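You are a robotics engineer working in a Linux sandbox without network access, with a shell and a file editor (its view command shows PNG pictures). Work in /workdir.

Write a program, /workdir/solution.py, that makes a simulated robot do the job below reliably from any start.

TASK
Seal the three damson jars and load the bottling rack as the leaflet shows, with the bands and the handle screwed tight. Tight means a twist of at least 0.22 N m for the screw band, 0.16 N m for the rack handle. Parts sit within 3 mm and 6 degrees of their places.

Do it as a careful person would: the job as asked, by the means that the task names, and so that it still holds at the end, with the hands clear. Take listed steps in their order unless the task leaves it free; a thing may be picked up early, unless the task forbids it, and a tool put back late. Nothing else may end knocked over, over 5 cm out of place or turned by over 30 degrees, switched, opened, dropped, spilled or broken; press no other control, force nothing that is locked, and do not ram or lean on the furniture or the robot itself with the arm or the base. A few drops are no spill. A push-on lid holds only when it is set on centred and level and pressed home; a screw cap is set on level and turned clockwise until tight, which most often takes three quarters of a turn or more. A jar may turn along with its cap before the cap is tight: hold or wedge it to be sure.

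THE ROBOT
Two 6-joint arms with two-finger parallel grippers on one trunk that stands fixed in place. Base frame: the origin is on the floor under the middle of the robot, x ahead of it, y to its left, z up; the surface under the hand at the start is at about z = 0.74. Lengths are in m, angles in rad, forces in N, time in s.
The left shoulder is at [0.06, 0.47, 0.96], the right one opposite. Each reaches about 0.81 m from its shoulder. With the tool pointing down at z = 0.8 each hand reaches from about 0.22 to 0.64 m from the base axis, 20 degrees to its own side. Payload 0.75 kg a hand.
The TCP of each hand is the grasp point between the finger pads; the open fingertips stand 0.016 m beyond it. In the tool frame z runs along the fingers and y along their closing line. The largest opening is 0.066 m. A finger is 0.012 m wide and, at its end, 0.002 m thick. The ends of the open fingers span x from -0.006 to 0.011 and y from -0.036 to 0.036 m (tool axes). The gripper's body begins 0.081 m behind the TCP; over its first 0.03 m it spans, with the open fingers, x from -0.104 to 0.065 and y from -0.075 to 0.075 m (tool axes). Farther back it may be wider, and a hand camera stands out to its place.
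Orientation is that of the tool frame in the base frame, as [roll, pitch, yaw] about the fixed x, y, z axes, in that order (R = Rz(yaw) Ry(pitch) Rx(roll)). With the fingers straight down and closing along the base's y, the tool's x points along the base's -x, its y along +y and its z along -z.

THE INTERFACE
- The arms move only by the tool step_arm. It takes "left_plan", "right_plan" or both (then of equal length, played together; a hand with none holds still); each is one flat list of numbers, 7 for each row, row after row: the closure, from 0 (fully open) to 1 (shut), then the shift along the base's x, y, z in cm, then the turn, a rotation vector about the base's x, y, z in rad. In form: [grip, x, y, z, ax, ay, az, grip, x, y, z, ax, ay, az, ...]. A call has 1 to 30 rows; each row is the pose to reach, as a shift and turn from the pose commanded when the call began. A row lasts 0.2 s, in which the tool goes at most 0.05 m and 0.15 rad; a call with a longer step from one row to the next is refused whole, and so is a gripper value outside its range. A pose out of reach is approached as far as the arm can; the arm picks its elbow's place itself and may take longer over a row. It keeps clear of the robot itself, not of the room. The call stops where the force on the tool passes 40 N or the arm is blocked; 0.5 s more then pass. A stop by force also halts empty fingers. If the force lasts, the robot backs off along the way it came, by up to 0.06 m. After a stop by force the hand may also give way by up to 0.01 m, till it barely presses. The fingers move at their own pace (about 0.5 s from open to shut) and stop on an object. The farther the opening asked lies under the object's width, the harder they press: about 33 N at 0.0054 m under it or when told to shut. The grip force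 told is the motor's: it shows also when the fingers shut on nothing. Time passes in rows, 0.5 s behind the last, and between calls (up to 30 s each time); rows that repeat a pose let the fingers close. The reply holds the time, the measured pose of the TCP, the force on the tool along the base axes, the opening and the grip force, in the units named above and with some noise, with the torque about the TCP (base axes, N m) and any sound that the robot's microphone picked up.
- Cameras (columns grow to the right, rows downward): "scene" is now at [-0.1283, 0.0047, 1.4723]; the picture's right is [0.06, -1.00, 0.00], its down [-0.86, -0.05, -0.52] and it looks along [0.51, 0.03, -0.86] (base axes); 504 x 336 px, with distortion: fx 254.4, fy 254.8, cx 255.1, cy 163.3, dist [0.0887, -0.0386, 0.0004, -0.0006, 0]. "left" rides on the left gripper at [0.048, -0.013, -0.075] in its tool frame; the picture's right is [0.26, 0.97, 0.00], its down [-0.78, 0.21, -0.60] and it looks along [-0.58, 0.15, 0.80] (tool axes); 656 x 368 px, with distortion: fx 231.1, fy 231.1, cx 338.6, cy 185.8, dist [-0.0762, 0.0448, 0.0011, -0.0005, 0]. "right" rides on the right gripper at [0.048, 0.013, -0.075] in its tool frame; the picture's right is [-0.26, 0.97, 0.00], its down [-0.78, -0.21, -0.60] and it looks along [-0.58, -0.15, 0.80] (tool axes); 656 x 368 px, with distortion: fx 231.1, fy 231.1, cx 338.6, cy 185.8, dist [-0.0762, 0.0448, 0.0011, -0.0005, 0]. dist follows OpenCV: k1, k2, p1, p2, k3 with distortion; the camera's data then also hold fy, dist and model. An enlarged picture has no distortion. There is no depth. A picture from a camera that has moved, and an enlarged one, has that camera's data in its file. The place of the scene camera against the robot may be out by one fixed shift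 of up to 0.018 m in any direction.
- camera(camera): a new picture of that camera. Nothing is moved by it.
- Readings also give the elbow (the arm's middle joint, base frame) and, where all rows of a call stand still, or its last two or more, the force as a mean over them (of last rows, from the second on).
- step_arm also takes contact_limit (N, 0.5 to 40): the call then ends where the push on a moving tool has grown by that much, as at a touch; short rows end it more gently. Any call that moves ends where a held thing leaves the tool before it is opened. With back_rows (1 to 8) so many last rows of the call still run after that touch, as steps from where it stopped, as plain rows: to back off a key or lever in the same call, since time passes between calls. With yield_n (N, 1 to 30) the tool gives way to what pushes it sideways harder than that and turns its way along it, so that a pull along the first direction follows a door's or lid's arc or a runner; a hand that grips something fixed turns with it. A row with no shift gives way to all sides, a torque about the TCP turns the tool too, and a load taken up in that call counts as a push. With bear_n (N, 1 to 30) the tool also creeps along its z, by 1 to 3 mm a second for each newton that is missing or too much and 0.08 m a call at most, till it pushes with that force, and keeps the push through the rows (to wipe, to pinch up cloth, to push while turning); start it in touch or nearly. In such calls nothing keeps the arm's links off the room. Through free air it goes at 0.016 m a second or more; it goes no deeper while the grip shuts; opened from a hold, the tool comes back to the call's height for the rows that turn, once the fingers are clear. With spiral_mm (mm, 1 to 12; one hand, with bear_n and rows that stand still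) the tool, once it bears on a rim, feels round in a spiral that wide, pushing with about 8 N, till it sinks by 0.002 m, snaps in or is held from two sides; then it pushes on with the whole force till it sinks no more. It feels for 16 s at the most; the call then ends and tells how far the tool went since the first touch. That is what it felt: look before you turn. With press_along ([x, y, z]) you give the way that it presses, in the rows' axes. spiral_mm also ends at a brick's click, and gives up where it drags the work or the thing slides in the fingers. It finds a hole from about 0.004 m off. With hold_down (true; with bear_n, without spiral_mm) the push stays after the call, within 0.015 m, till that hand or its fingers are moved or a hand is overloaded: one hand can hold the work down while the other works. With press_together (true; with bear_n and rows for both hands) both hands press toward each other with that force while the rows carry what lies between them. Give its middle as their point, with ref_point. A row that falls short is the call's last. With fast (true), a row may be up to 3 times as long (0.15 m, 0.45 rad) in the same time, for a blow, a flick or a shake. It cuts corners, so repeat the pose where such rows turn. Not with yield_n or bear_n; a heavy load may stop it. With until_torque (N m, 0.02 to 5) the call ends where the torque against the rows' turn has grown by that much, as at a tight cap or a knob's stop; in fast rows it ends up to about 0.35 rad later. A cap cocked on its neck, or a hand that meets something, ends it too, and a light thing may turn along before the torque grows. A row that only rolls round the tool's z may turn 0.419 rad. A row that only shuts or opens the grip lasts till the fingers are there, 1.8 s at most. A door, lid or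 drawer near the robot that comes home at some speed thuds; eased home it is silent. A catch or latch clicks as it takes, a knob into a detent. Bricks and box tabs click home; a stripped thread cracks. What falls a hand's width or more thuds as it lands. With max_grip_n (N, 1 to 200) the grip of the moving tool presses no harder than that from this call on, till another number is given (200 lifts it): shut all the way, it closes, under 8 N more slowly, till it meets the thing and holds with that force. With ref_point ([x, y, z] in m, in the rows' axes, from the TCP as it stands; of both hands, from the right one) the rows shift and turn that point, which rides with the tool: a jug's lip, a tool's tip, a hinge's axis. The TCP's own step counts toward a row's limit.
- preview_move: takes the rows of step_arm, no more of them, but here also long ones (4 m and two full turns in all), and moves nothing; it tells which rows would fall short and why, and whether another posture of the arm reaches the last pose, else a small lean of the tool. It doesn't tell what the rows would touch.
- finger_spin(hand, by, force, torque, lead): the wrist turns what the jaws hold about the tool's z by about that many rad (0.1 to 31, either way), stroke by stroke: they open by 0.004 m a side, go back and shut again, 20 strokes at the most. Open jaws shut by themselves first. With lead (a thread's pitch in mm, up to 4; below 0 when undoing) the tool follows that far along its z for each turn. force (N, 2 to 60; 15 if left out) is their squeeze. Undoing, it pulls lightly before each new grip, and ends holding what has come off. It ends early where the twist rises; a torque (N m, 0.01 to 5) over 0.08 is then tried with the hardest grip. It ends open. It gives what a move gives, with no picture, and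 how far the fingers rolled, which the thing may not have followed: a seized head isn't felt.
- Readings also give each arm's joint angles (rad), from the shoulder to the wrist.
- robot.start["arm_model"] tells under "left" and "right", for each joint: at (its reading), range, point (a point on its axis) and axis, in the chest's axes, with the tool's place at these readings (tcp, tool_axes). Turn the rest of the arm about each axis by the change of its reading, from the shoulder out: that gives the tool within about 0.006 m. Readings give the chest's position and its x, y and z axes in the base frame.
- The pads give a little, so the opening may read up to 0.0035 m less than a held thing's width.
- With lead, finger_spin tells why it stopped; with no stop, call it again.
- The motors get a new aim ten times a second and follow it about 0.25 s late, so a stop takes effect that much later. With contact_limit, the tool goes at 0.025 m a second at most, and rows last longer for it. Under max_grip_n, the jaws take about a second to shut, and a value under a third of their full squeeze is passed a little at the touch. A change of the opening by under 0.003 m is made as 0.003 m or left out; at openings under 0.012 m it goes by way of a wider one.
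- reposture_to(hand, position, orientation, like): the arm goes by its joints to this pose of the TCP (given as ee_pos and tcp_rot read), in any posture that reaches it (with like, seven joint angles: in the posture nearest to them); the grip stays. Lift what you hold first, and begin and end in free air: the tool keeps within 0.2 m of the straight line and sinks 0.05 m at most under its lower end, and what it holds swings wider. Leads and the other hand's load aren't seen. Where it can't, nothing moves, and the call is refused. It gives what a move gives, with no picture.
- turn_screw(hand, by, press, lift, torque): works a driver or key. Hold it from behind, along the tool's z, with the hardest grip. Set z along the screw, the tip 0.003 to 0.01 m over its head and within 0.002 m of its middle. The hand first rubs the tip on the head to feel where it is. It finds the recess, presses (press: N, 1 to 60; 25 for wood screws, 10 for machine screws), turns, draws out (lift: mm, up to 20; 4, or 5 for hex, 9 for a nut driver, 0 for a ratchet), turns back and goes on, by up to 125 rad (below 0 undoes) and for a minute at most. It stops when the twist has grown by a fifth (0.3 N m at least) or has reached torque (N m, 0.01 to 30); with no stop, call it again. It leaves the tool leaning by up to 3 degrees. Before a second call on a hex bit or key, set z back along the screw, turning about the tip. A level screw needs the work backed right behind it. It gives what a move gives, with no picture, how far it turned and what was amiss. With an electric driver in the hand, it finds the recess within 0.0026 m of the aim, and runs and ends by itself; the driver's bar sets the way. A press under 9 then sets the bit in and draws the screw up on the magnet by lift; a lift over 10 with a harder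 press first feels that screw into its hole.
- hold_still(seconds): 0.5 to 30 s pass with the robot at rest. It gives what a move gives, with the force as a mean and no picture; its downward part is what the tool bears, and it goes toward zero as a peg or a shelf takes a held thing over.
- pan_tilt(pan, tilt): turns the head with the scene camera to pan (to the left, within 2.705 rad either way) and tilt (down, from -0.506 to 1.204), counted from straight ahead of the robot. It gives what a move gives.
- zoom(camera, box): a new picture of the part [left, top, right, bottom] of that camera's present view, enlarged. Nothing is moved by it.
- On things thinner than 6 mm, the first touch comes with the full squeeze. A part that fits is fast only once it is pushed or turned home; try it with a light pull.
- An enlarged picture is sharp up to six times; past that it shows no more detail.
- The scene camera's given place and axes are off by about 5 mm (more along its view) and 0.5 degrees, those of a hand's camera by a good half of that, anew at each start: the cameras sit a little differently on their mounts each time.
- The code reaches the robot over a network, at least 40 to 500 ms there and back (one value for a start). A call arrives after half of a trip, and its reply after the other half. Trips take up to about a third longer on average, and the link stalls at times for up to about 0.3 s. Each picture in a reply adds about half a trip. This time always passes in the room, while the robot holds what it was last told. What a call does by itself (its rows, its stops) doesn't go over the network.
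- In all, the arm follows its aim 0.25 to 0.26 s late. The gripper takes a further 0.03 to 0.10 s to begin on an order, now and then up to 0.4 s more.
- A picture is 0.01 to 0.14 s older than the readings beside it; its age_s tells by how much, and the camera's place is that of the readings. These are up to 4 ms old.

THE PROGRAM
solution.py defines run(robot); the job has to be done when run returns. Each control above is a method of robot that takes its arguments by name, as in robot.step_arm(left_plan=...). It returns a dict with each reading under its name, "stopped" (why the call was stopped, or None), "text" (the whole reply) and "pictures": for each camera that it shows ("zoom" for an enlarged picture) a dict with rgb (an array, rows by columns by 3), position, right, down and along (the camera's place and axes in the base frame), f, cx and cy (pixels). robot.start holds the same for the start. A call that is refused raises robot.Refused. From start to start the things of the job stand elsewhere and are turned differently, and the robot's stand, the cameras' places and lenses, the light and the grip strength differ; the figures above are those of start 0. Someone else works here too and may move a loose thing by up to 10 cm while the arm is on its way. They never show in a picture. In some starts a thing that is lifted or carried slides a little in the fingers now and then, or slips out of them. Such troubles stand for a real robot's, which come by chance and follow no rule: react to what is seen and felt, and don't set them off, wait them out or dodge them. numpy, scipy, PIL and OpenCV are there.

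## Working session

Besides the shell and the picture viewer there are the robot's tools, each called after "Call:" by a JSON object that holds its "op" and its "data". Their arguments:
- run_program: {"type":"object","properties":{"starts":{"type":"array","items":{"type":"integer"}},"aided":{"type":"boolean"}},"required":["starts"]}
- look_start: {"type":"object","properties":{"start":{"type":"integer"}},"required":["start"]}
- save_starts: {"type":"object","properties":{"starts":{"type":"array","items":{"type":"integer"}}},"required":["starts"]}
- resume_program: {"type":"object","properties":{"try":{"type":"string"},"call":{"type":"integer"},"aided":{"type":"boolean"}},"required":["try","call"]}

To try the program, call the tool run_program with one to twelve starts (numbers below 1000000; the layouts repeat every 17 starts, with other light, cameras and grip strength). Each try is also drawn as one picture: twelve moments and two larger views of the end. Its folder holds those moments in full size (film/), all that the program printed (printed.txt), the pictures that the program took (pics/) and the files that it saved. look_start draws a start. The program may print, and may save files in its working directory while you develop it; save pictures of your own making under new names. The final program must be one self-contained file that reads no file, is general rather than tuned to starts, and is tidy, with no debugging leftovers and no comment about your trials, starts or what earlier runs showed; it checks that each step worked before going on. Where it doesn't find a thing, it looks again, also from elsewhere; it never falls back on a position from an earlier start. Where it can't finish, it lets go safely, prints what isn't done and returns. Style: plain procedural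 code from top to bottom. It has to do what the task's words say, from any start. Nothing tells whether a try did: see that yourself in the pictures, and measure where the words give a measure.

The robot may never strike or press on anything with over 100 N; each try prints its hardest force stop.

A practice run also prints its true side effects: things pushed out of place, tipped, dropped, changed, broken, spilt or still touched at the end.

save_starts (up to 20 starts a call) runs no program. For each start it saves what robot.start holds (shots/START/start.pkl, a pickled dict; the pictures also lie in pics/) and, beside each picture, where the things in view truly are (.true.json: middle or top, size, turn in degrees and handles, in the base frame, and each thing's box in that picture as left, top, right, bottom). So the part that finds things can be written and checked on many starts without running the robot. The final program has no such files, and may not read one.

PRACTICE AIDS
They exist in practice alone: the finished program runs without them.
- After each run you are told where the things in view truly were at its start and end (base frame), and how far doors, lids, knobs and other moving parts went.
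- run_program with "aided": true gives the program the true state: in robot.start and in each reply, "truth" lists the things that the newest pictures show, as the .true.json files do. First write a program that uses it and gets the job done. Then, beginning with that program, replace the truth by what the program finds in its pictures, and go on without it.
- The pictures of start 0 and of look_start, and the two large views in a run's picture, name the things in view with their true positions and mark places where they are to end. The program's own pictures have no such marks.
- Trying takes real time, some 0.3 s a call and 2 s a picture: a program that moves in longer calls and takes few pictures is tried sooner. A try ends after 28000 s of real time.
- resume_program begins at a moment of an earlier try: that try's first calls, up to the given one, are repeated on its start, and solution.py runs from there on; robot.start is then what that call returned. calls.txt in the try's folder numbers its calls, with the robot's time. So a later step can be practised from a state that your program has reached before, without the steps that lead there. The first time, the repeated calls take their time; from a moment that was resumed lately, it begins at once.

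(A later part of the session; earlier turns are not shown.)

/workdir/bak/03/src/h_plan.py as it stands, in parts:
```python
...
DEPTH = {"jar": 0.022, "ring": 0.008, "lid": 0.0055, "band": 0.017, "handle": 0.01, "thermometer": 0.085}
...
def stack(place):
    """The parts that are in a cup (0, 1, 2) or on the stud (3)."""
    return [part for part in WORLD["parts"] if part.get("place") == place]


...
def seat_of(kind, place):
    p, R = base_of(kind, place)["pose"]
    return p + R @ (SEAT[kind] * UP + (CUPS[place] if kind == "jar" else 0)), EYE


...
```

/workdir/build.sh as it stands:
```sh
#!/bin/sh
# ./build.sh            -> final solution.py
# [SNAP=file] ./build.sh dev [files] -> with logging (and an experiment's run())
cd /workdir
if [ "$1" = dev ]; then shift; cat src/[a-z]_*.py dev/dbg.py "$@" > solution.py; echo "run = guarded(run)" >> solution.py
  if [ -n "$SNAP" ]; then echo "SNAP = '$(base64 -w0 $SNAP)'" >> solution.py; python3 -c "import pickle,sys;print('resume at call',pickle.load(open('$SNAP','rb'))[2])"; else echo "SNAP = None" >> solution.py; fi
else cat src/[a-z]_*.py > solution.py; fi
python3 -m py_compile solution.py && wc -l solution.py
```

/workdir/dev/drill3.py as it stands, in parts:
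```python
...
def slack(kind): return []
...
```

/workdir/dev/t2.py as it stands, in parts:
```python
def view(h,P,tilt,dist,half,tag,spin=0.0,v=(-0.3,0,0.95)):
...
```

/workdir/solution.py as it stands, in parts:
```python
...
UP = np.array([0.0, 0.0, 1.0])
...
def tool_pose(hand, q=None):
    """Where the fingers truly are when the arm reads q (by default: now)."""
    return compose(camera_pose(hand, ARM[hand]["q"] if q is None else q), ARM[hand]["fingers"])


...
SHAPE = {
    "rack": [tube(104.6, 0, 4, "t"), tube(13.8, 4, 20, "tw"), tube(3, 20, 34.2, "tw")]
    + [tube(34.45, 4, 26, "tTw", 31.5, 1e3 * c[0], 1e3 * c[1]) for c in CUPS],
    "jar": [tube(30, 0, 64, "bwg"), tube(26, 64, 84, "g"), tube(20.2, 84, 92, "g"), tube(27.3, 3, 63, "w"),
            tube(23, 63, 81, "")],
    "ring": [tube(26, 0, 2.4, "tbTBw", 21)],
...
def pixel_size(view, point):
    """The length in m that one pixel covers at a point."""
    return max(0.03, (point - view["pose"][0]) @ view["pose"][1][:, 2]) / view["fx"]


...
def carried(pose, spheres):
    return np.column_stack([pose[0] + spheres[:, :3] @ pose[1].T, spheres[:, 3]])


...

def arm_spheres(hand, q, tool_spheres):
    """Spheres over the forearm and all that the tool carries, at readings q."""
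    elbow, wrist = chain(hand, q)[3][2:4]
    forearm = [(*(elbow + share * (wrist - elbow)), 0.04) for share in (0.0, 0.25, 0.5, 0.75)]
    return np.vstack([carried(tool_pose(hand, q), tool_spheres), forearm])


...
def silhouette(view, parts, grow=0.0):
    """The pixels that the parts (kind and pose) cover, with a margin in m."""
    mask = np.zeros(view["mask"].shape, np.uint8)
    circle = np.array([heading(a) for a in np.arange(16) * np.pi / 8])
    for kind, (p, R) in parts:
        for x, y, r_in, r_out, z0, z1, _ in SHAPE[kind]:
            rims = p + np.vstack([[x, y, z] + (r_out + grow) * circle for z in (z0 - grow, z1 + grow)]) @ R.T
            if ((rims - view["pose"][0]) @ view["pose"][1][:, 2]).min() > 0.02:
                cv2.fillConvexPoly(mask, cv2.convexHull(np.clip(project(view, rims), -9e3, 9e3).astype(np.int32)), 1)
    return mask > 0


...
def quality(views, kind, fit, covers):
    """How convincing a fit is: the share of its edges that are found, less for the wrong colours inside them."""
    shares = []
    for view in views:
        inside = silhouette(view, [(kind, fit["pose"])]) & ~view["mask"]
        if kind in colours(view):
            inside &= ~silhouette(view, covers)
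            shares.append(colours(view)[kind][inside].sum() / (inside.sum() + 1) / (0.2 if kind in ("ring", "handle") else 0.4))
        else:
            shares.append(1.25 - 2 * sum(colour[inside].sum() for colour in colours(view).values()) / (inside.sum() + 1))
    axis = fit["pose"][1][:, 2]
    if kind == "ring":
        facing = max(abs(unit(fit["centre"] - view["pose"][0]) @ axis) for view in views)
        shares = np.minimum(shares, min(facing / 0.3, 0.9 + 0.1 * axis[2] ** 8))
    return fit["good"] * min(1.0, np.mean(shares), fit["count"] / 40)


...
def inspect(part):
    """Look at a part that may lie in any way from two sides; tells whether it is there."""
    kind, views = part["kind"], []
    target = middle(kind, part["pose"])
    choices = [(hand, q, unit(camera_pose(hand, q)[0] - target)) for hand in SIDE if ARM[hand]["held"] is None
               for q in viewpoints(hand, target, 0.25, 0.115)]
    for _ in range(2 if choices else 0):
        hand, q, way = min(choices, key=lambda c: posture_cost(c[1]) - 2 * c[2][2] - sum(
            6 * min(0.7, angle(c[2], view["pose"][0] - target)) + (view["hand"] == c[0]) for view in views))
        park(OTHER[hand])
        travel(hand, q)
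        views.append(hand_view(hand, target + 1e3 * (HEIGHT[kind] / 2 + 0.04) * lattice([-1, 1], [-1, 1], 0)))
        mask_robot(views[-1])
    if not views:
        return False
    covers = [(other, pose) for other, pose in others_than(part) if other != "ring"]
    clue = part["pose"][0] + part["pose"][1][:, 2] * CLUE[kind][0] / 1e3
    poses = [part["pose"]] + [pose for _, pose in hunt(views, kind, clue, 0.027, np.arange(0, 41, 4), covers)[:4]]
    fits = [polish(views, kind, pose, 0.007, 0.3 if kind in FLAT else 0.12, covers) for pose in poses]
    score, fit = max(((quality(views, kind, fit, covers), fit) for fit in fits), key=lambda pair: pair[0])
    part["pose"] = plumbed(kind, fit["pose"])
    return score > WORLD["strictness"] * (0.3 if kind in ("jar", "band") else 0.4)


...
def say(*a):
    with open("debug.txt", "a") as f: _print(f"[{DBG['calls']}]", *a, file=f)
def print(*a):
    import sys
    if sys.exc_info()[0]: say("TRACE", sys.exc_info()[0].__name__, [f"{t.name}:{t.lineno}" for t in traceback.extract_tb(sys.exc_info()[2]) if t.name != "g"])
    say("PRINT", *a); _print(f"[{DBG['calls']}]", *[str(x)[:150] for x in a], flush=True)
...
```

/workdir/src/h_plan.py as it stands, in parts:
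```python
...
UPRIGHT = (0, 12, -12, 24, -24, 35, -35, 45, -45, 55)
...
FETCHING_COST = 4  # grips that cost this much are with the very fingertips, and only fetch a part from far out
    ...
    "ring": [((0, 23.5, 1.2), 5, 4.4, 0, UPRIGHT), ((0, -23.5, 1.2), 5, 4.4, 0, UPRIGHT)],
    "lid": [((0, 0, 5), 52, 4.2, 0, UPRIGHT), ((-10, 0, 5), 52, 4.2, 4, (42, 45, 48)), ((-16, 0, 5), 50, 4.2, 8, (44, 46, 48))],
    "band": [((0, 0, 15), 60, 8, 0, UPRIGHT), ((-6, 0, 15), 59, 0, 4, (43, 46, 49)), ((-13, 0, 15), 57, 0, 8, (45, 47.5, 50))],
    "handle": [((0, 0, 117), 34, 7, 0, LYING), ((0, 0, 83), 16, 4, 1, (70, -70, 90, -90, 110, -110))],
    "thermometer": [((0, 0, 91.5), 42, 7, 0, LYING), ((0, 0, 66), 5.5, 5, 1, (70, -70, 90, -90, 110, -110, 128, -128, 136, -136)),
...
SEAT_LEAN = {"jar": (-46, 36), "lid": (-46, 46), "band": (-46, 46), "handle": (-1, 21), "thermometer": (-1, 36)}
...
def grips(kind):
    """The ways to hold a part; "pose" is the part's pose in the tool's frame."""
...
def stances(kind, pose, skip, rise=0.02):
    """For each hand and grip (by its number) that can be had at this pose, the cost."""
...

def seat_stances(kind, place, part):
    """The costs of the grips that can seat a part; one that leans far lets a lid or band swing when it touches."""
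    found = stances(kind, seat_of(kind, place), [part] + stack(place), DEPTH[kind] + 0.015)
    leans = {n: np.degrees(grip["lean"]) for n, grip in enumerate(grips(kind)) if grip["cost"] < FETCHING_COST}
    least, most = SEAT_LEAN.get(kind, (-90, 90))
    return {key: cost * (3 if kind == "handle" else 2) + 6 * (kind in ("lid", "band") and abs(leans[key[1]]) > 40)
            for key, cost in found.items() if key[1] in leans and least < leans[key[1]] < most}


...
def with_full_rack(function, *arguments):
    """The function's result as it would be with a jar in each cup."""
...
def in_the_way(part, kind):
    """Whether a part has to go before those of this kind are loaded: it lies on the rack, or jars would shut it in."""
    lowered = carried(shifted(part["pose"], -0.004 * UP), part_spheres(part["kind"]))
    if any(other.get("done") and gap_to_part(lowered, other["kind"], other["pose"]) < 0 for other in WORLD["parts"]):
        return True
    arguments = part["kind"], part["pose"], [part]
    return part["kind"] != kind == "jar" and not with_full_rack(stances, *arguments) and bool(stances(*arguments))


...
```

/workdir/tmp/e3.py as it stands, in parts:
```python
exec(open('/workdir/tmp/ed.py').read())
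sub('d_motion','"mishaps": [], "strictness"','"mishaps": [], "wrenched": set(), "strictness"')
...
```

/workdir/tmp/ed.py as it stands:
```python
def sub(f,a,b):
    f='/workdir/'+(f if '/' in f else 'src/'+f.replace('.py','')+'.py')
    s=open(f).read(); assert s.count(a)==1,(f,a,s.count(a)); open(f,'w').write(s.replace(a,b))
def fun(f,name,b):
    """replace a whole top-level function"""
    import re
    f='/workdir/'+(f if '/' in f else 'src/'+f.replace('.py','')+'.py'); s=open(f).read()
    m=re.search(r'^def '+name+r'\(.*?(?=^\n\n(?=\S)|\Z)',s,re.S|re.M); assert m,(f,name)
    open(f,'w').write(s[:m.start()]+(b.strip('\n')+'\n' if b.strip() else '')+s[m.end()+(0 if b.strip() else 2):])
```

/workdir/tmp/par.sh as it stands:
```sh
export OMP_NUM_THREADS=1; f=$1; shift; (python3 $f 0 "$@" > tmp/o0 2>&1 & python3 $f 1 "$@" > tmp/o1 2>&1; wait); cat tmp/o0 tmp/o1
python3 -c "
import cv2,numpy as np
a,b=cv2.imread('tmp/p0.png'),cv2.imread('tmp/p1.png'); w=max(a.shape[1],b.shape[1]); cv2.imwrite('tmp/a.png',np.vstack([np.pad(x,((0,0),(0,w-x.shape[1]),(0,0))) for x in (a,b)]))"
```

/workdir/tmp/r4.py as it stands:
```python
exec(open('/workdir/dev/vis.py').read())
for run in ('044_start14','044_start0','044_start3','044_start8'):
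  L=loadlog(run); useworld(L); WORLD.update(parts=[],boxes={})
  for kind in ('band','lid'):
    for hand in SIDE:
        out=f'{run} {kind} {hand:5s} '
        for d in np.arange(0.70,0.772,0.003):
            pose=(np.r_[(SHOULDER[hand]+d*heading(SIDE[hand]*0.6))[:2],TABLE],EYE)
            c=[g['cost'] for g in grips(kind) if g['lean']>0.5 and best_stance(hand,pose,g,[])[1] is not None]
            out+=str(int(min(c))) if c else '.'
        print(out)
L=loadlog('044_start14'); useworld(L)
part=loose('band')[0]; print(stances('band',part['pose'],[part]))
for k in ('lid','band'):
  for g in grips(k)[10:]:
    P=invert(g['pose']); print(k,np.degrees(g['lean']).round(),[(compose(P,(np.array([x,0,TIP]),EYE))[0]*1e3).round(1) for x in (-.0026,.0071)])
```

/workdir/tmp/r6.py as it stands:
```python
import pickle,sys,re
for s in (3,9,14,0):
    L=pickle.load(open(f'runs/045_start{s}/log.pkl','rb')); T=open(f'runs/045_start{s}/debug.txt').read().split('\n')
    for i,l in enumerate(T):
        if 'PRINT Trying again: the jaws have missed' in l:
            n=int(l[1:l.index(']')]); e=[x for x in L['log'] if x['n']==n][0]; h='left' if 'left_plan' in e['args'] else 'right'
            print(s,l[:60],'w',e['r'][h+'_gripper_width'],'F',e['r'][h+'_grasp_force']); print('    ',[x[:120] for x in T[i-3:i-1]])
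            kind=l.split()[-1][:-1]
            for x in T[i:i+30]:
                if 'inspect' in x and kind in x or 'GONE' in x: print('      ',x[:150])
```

```bash
cd /workdir && sed -i 's/for s in (3,9,14,0)/for s in (9,14,0,10)/; s/045_start/046_start/g' tmp/r6.py && python3 tmp/r6.py | cut -c1-170; for s in 9 14 0 10; do echo == $s; grep -E "PUT FAR|PLAN (band|lid).* w 0.0(57|59|5) |PLAN lid.*lean 4[2468]|gripped (band|lid).*width 0.0(4[0-9]|5[0-6])" runs/046_start$s/debug.txt | cut -c1-190 | head -8; done
```

```text
9 [163] PRINT Trying again: the jaws have missed the band. w 0.0 F 24.0
     ['[157]   fit v31 band good 0.81 n 314 motion [ 0.9  1.2 -0.6  0.4 -4.8 -0. ] at [669.4  42.7 751.7]', '[159]   fit v32 band good 0.74 n 320 motion [-0.1 -0.2  0.   
       [183] GONE band [669, 43, 752] tilt 1 err [-31.2, 20.4, 0.7] t0
       [187]   inspect v34 band True [0.52, 0.52] band [700, 19, 752] tilt 1 err [-0.0, -2.8, 1.2] t0
14 [111] PRINT Trying again: the jaws have missed the band. w 0.0 F 25.7
     ['[105]   fit v23 band good 0.83 n 300 motion [ 1.5 -1.9  0.3 -4.   2.7  0. ] at [639.5  65.9 752.1]', '[107]   fit v24 band good 0.67 n 329 motion [-0.5  0.2  0.5  
       [131] GONE band [639, 66, 753] tilt 0 err [-20.7, 32.6, 1.5] t0
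       [136]   inspect v26 band True [0.45, 0.44] band [659, 36, 753] tilt 3 err [-0.6, 2.1, 1.8] t0
14 [147] PRINT Trying again: the jaws have missed the lid. w 0.0 F 25.8
     ['[141]   fit v28 lid good 0.85 n 227 motion [  1.5  -0.8   1.3 -11.4 -10.7   0. ] at [ 315.9 -187.6  745.9]', '[143]   fit v29 lid good 0.90 n 324 motion [-0.1  0.1
       [167] GONE lid [316, -188, 746] tilt 1 err [-6.9, 16.9, 0.9] t0
       [171]   inspect v31 lid True [0.74, 0.74] lid [325, -205, 747] tilt 2 err [2.7, -0.4, 1.6] t0
0 [138] PRINT Trying again: the jaws have missed the lid. w 0.0 F 25.4
     ['[131]   fit v25 lid good 0.94 n 234 motion [-1.7  2.6 -1.7 19.4 -3.1 -0. ] at [ 633.5 -358.2  742.8]', '[133]   fit v26 lid good 0.97 n 323 motion [ 0.2 -0.4  0.1 
       [161] GONE lid [634, -359, 743] tilt 1 err [-13.3, -20.7, -2.1] t0
       [165]   inspect v28 lid True [0.54, 0.68] lid [647, -335, 743] tilt 0 err [0.1, 2.9, -1.8] t0
10 [110] PRINT Trying again: the jaws have missed the lid. w 0.0 F 16.8
     ['[105]   fit v21 lid good 0.93 n 231 motion [ 0.8  0.4  0.9 14.6 -7.2 -0. ] at [ 643.  -130.5  745.4]', '[107]   fit v22 lid good 0.95 n 323 motion [-0.5 -0.7  0.1 
       [130] GONE lid [643, -131, 746] tilt 1 err [-9.5, -19.2, 0.6] t0
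       [135]   inspect v24 lid True [0.54, 0.54] lid [652, -114, 747] tilt 3 err [-0.5, -2.1, 1.9] t0
== 9
[114] gripped band [566, 333, 752] tilt 0 err [0.6, -0.5, 0.3] t0 width 0.0547 force 32.2 off [ 0.8 -0.1  0.4] moved [-0.2 -0.1  0.1]
[124] PUT FAR band [669, 42, 752] tilt 1 err [0.0, -2.6, 1.3] t0
[152] PLAN band [669, 42, 752] tilt 1 err [0.0, -2.6, 1.3] t0 left lean 50 w 0.057 -> (array([610., 300., 740.]), array([0., 0., 1.]))
[353] gripped lid [300, -366, 746] tilt 1 err [-4.3, 1.2, 0.8] t0 width 0.0505 force 23.2 off [-0.1  0.4  1. ] moved [-0.4  0.   0.1]
[391] gripped lid [671, -287, 743] tilt 1 err [-4.6, -2.5, -2.0] t0 width 0.0509 force 21.9 off [-0.3  0.3  0.5] moved [ 0.1 -0.   0.4]
[416] gripped lid [327, -250, 746] tilt 1 err [-3.1, -0.3, 0.7] t0 width 0.0509 force 22.3 off [-0.6  0.3  0.3] moved [0.3 0.2 0.1]
== 14
[171] PLAN band [659, 36, 753] tilt 3 err [-0.6, 2.1, 1.8] t0 left lean 50 w 0.057 -> (array([330., 180., 740.]), array([0., 0., 1.]))
[182] gripped band [660, 34, 752] tilt 1 err [-0.1, -0.6, -0.2] t0 width 0.0552 force 33.4 off [ 1.2 -0.5  0.8] moved [-0.5  0.4  0.1]
[385] gripped lid [570, -365, 747] tilt 0 err [4.0, 0.5, 1.8] t0 width 0.0512 force 22.4 off [-0.3  0.1  0.5] moved [-0.2  0.6  0.2]
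[411] gripped lid [325, -206, 746] tilt 1 err [3.6, -0.6, 0.9] t0 width 0.0512 force 22.0 off [-0.7 -1.4  0.2] moved [-0.   0.   0.5]
[468] gripped lid [330, -320, 747] tilt 1 err [2.7, -2.0, 1.6] t0 width 0.0508 force 22.6 off [0.8 0.4 0.2] moved [-0.6  0.4  0.1]
== 0
[116] gripped band [446, 352, 753] tilt 0 err [2.0, -0.6, 0.8] t0 width 0.0554 force 33.0 off [-0.5 -0.1  0.4] moved [-0.4  0.2  0.4]
[126] PUT FAR band [620, -3, 752] tilt 0 err [0.2, 0.2, 0.8] t0
[354] gripped lid [307, -326, 746] tilt 0 err [2.6, 2.3, 0.7] t0 width 0.0506 force 22.9 off [-1.2 -0.2  0.5] moved [ 0.8  0.1 -0.2]
[382] gripped lid [647, -335, 743] tilt 0 err [-0.1, 2.7, -2.1] t0 width 0.0511 force 21.7 off [1.1 0.1 0.4] moved [-0.1  0.5  0.1]
[424] gripped lid [325, -198, 745] tilt 1 err [2.4, 2.1, 0.5] t0 width 0.0506 force 22.5 off [-0.4  0.7  0.6] moved [-0.  -1.3  0. ]
[442] PLAN band [620, -3, 752] tilt 0 err [0.2, 0.2, 0.8] t0 left lean 46 w 0.059 -> (array([450., 280., 740.]), array([0., 0., 1.]))
[457] gripped band [620, -3, 752] tilt 0 err [-3.0, 3.2, -2.1] t1 width 0.0569 force 33.2 off [ 0.9 -1.8  2.1] moved [ 0.7 -0.6  2.5]
== 10
[302] gripped lid [652, -114, 745] tilt 1 err [-0.1, -0.5, -0.3] t0 width 0.0508 force 22.5 off [0.9 0.2 0.2] moved [0.1 0.1 0.2]
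[335] gripped lid [306, -382, 746] tilt 1 err [1.5, -0.9, 0.6] t0 width 0.0504 force 23.8 off [-0.4 -0.5  0.5] moved [-1.  -0.  -0.1]
[374] gripped lid [253, -80, 747] tilt 0 err [-2.4, 0.5, 1.8] t0 width 0.0511 force 22.7 off [ 0.3 -0.5 -0.3] moved [-0.  -0.2  0.4]
```

```bash
cd /workdir && python3 - <<'EOF'
exec(open('/workdir/tmp/ed.py').read())
s=open('src/h_plan.py').read()
a=s.index('    "lid": [((0, 0, 5)'); b=s.index('    "handle": [((0, 0, 117)')
s=s[:a]+'''    "lid": [((0, 0, 5), 52, 4.2, 0, UPRIGHT), ((-6, 0, 5), 52, 4.2, 4, (42, 45, 48)), ((-11, 0, 5), 52, 4.2, 8, (44, 46, 48))],
    "band": [((0, 0, 15), 60, 8, 0, UPRIGHT), ((-5, 0, 15), 59, 0, 4, (43, 46, 49)), ((-11, 0, 15), 58, 0, 8, (45, 47.5, 50))],
'''+s[b:]
open('src/h_plan.py','w').write(s)
fun('h_plan','seat_stances','''def firm(kind, found):
    """Of the stances found, those whose grips do more than fetch the part."""
    return {key: cost for key, cost in found.items() if grips(kind)[key[1]]["cost"] < FETCHING_COST}


def seat_stances(kind, place, part):
    """The costs of the grips that can seat a part; one that leans far lets a lid or band swing when it touches."""
    found = firm(kind, stances(kind, seat_of(kind, place), [part] + stack(place), DEPTH[kind] + 0.015))
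    leans, (least, most) = [np.degrees(grip["lean"]) for grip in grips(kind)], SEAT_LEAN.get(kind, (-90, 90))
    return {key: cost * (3 if kind == "handle" else 2) + 6 * (kind in ("lid", "band") and abs(leans[key[1]]) > 40)
            for key, cost in found.items() if least < leans[key[1]] < most}
''')
sub('h_plan','''    return part["kind"] != kind == "jar" and not with_full_rack(stances, *arguments) and bool(stances(*arguments))''',
'''    shut_in = part["kind"] != kind == "jar" and not firm(part["kind"], with_full_rack(stances, *arguments))
    return shut_in and bool(stances(*arguments))''')
EOF
python3 tmp/r4.py | head -4; sed -n 195,210p src/h_plan.py; time sh tmp/par.sh tmp/w2.py 2>&1 | cut -c1-420 | head -14
```

```text
044_start14 band left  00000000444488...........
044_start14 band right 000000044444888..........
044_start14 lid left  0000000448...............
044_start14 lid right 00000044488..............

def firm(kind, found):
    """Of the stances found, those whose grips do more than fetch the part."""
    return {key: cost for key, cost in found.items() if grips(kind)[key[1]]["cost"] < FETCHING_COST}


def seat_stances(kind, place, part):
    """The costs of the grips that can seat a part; one that leans far lets a lid or band swing when it touches."""
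    found = firm(kind, stances(kind, seat_of(kind, place), [part] + stack(place), DEPTH[kind] + 0.015))
    leans, (least, most) = [np.degrees(grip["lean"]) for grip in grips(kind)], SEAT_LEAN.get(kind, (-90, 90))
    return {key: cost * (3 if kind == "handle" else 2) + 6 * (kind in ("lid", "band") and abs(leans[key[1]]) > 40)
            for key, cost in found.items() if least < leans[key[1]] < most}


def clearing_move(part, depth=0):
    """The move (part, hand and grip, pose) that puts a part, or first what is in its way, aside."""
L0: jaL24[27.1 32.0]>0 jaR24[34.6 29.5]>2 jaL0[20.2 28.8]>1 riR24>0 riR12>2 riR24>1 liR12>2 liR24>1 thR78>(0.32,-0.12,t78) liR24>0 baL24>0 baL12>2 baL0>1 haR45>(0.31,-0.22,t0) haR20>3 thR78>(0.33,-0.17,t78) thR35>3 85s
L3: thL136s>(0.46,0.37,t90) jaL35[26.0 34.1]>0 jaL24[31.8 32.7]>2 jaL12[27.8 29.5]>1 riR12>(0.39,-0.04,t0) riL24>0 riR24>2 riR45>1 liL35>0 liR24>2 liR12>(0.39,-0.04,t0) liL24>1 baL24>0 baL24>2 baL12>1 haR45>(0.39,-0.06,t0) haL20>3 thL90>(0.49,0.53,t78) thL35>3 88s
L5: jaL24[35.6 29.7]>2 jaL0[23.4 28.8]>1 jaL0[18.4 25.9]>0 riR35>2 riR24>1 riR45>0 liL24>2 liR24>1 liL12>0 baL12>2 baL0>1 baL0>0 haR55>(0.39,-0.06,t0) haL20>3 thR70s>(0.35,-0.31,t78) thR35>3 68s
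L7: jaL24[32.9 32.2]>1 jaL12[23.6 29.1]>2 jaL0[24.1 28.7]>0 riR35>1 riL24>2 riR35>0 liR35>1 liL24>2 liR35>0 baL24>1 baL12>2 baL0>0 haR90s>(0.33,-0.01,t88) haR55>(0.33,-0.02,t0) haL10>3 thR65>(0.33,-0.17,t78) thL35>3 59s
L10: jaL12[33.0 27.6]>0 jaL0[15.1 28.0]>2 jaL0[12.4 22.2]>1 riL12>0 riR24>2 riL35>1 liR35>0 liR24>2 liL12>1 baL12>0 baL0>2 baL0>1 haR55>(0.45,0.00,t0) haL20>3 thL65>(0.47,0.35,t78) thL35>3 60s
L13: jaL35[25.2 35.4]>0 jaL12[24.9 31.2]>1 jaL35[28.6 33.1]>2 riR12>0 riR24>1 riR0>2 liR24>0 liR35>1 liR0>2 baL35>0 baL12>1 baL45>(0.41,0.22,t0) baL24>2 haR-110>(0.42,-0.22,t88) haR-65>(0.33,-0.22,t0) haR10>3 thR70s>(0.35,-0.17,t78) thR35>3 72s
L2: jaL-45[38.8 32.4]>1 jaL12[21.1 30.5]>2 jaL0[21.7 27.9]>0 riR24>1 riR45>2 riR35>0 liR24>1 liR12>(0.37,-0.06,t0) liL24>2 liR35>0 baL24>1 baL12>2 baL0>0 haR110s>(0.41,-0.21,t88) haR45>(0.37,-0.06,t0) haL20>3 thL128s>(0.49,0.37,t78) thL35>3 66s
L4: jaL0[9.6 28.2]>0 jaL0[30.9 27.6]>2 jaL0[26.7 21.2]>1 riL12>0 riR12>2 haL-65>(0.51,0.15,t88) riR35>1 liR35>0 liR12>2 liL12>1 baL0>0 baL0>2 baL0>1 haL55>(0.37,0.32,t0) haL0>3 thL110>(0.49,0.35,t78) thL35>3 84s
L6: jaL35[34.4 32.2]>0 jaL24[27.6 31.7]>2 jaL0[24.6 29.3]>1 riR12>2 riR24>1 thR78>(0.60,-0.06,t90) riR35>0 liR35>0 liR12>2 liR24>1 baL24>0 baL12>2 baL0>1 haR55>(0.29,0.14,t0) haL10>3 thR-78>(0.33,-0.07,t78) thR35>3 87s
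L9: jaL35[25.9 34.6]>0 jaL35[31.1 33.6]>2 jaL12[23.1 30.5]>1 riR35>0 riR12>2 riR35>1 liR35>0 liR12>2 liR35>1 baL24>0 baL24>2 baL12>1 haR90s>(0.35,-0.33,t88) haR55>(0.35,-0.24,t0) haR20>3 thR128s>(0.40,-0.29,t78) thR35>3 57s
L12: jaL35[18.3 35.0]>0 jaL12[21.5 31.7]>1 jaR24[35.2 24.8]>2 riR0>1 riR0>2 haR90>(0.60,-0.16,t88) thR65>(0.24,0.17,t78) riR0>0 liR12>0 liR12>1 liR0>2 baL35>0 baL12>1 baR12>2 haR-65>(0.27,-0.26,t0) haR10>3 thL78>(0.36,0.17,t78) thL35>3 105s
L14: baL45>(0.35,0.18,t0) jaL35[19.7 34.3]>0 jaL35[31.9 33.7]>2 jaL12[26.5 30.2]>1 riR35>0 riR12>2 riR35>1 liR12>2 liR35>1 haR-90>(0.35,-0.11,t88) liR35>0 baL24>0 baL24>2 baL12>1 haR45>(0.35,0.14,t0) haL20>3 thR128s>(0.35,-0.21,t78) thR35>3 70s
real	7m50.779s
user	14m49.787s
sys	0m0.203s
```

```bash
cd /workdir && cat > tmp/lint.py <<'EOF'
import ast,builtins,re
s=open('/workdir/solution.py').read(); t=ast.parse(s)
for i,l in enumerate(s.split('\n'),1):
    if len(l)>130: print('long',i,len(l))
    if l!=l.rstrip(): print('trail',i)
top=set()
for n in t.body:
    if isinstance(n,ast.FunctionDef):
        if n.name in top: print('dup',n.name)
        top.add(n.name)
    elif isinstance(n,ast.Assign): top|={x.id for tg in n.targets for x in ast.walk(tg) if isinstance(x,ast.Name)}
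    elif isinstance(n,(ast.Import,ast.ImportFrom)): top|={(a.asname or a.name) for a in n.names}
loads={x.id for x in ast.walk(t) if isinstance(x,ast.Name) and isinstance(x.ctx,ast.Load)}
print('unused',sorted(top-loads-{'run'}))
for f in t.body:
    if isinstance(f,ast.FunctionDef):
        st={x.id for x in ast.walk(f) if isinstance(x,ast.Name) and isinstance(x.ctx,ast.Store)}|{a.arg for a in ast.walk(f) if isinstance(a,ast.arg)}|{x.name for x in ast.walk(f) if isinstance(x,(ast.FunctionDef,ast.ExceptHandler)) and x is not f and x.name}
        ld={x.id for x in ast.walk(f) if isinstance(x,ast.Name) and isinstance(x.ctx,ast.Load)}
        if ld-st-top-set(dir(builtins)): print('undefined',f.name,ld-st-top-set(dir(builtins)))
        if st-ld-{'_'}: print('unused local',f.name,st-ld-{'_'})
        if st&top: print('shadows',f.name,st&top)
print([w for w in ('DBG','say(','truth','open(','pickle','drill','DRILL') if w in s])
EOF
./build.sh && python3 tmp/lint.py
```

```text
2469 solution.py
unused []
shadows inverse {'lift'}
shadows gravity_levers {'twist'}
shadows hidden {'slack'}
unused local slide {'axes'}
shadows drive {'run'}
shadows settle {'slack'}
shadows arm_spheres {'tool_spheres'}
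unused local silhouette {'r_in'}
shadows quality {'facing'}
unused local inspect {'way'}
shadows best_stroke {'run'}
shadows draw_in {'load'}
shadows lower {'slack'}
shadows straighten {'upright'}
[]
```

```bash
cd /workdir && grep -n "def slide" -A14 src/*.py | cut -c1-160; grep -n "upright" src/j_steps.py | cut -c1-160; grep -n "load" src/i_hands.py | cut -c1-140; grep -n "slack(" src/*.py dev/*.py | cut -c1-120
```

```text
src/c_vision.py:222:def slide(view, parts, centre, spread, motion, reach, depth, covers, rolls):
src/c_vision.py-223-    """Search a grid around motion, reach across the line of sight and depth along it, for the best matches of edges."""
src/c_vision.py-224-    size, (eye, axes), now = pixel_size(view, centre), view["pose"], centre + motion[:3]
src/c_vision.py-225-    stride = max(0.7, reach / size / 11)
src/c_vision.py-226-    steps = np.arange(-np.ceil(reach / size / stride), np.ceil(reach / size / stride) + 1) * stride
src/c_vision.py-227-    ray, freedom = unit(now - eye), np.diag(np.square(spread[:3]))
src/c_vision.py-228-    to_pixels = (project(view, now + 1e-3 * EYE) - project(view, now)).T / 1e-3
src/c_vision.py-229-    across = freedom @ to_pixels.T @ np.linalg.inv(to_pixels @ freedom @ to_pixels.T)
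src/c_vision.py-230-    depths = np.linspace(-depth, depth, 5) if depth > 2 * stride * size else [0.0]
src/c_vision.py-231-    grid = np.stack(np.meshgrid(steps, steps, depths), -1).reshape(-1, 3) @ np.vstack([across.T, ray])
src/c_vision.py-232-    peaks = []
src/c_vision.py-233-    for roll in rolls:
src/c_vision.py-234-        trial = np.r_[motion[:3], turn_of(turn(roll * (UP if spread[3] < spread[5] else ray)) @ turn(motion[3:]))]
src/c_vision.py-235-        score = match_shifts(view, [(kind, moved(pose, centre, trial)) for kind, pose in parts], grid, stride, covers)
src/c_vision.py-236-        score *= np.exp(-0.01 * np.square((motion[:3] + grid) / spread[:3]).sum(1))
153:    upright, lean = facing(seat, grip, tool), band["pose"][1][:, 2] * [1, 1, 0]
154:    for pose, offset in ((tool, 0.012 * UP), (upright, 0.008 * UP + 0.006 * lean), (upright, -0.005 * UP)):
256:    def load(q):
257:        return max(EASY_LOAD, shoulder_load(hand, q, arm["weight"]))
259:    if load(arm["q"]) < HARD_LOAD:
264:        while load(way[-1]) > EASY_LOAD and len(way) < 60:
270:    way = min(ways, key=lambda way: load(way[-1]))
src/k_main.py:17:def slack(kind):
src/k_main.py:46:        if not slack(kind) and not open_places(kind):
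src/k_main.py:52:            elif slack(kind):
src/k_main.py:53:                screw(slack(kind)[0])
dev/drill3.py:22:def slack(kind): return []
```

```bash
cd /workdir && python3 - <<'EOF'
exec(open('/workdir/tmp/ed.py').read())
import re
sub('c_vision','size, (eye, axes), now = pixel_size(view, centre), view["pose"], centre + motion[:3]','size, eye, now = pixel_size(view, centre), view["pose"][0], centre + motion[:3]')
sub('g_find','for x, y, r_in, r_out, z0, z1, _ in SHAPE[kind]:\n            rims','for x, y, _, r_out, z0, z1, _ in SHAPE[kind]:\n            rims')
sub('g_find','hand, q, way = min(choices','hand, q, _ = min(choices')
sub('g_find','facing = max(abs(','face_on = max(abs('); sub('g_find','min(facing / 0.3','min(face_on / 0.3')
sub('j_steps','upright, lean = facing','standing, lean = facing'); sub('j_steps','(upright, 0.008 * UP + 0.006 * lean), (upright, -0.005 * UP)','(standing, 0.008 * UP + 0.006 * lean), (standing, -0.005 * UP)')
s=open('src/i_hands.py').read(); s=re.sub(r'(?<![_a-z])load\(','strain(',s); open('src/i_hands.py','w').write(s)
s=open('src/k_main.py').read(); s=s.replace('slack(kind)','untightened(kind)'); open('src/k_main.py','w').write(s)
s=open('dev/drill3.py').read(); s=s.replace('slack(kind)','untightened(kind)'); open('dev/drill3.py','w').write(s)
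sub('e_space','def arm_spheres(hand, q, tool_spheres):','def arm_spheres(hand, q, spheres):'); sub('e_space','carried(tool_pose(hand, q), tool_spheres), forearm','carried(tool_pose(hand, q), spheres), forearm')
EOF
./build.sh && python3 tmp/lint.py; grep -n "strain(" src/i_hands.py | cut -c1-120; mkdir -p bak/14 && cp -r src solution.py bak/14/
```

```text
2469 solution.py
unused []
shadows inverse {'lift'}
shadows gravity_levers {'twist'}
shadows drive {'run'}
shadows best_stroke {'run'}
[]
256:    def strain(q):
259:    if strain(arm["q"]) < HARD_LOAD:
264:        while strain(way[-1]) > EASY_LOAD and len(way) < 60:
270:    way = min(ways, key=lambda way: strain(way[-1]))
```

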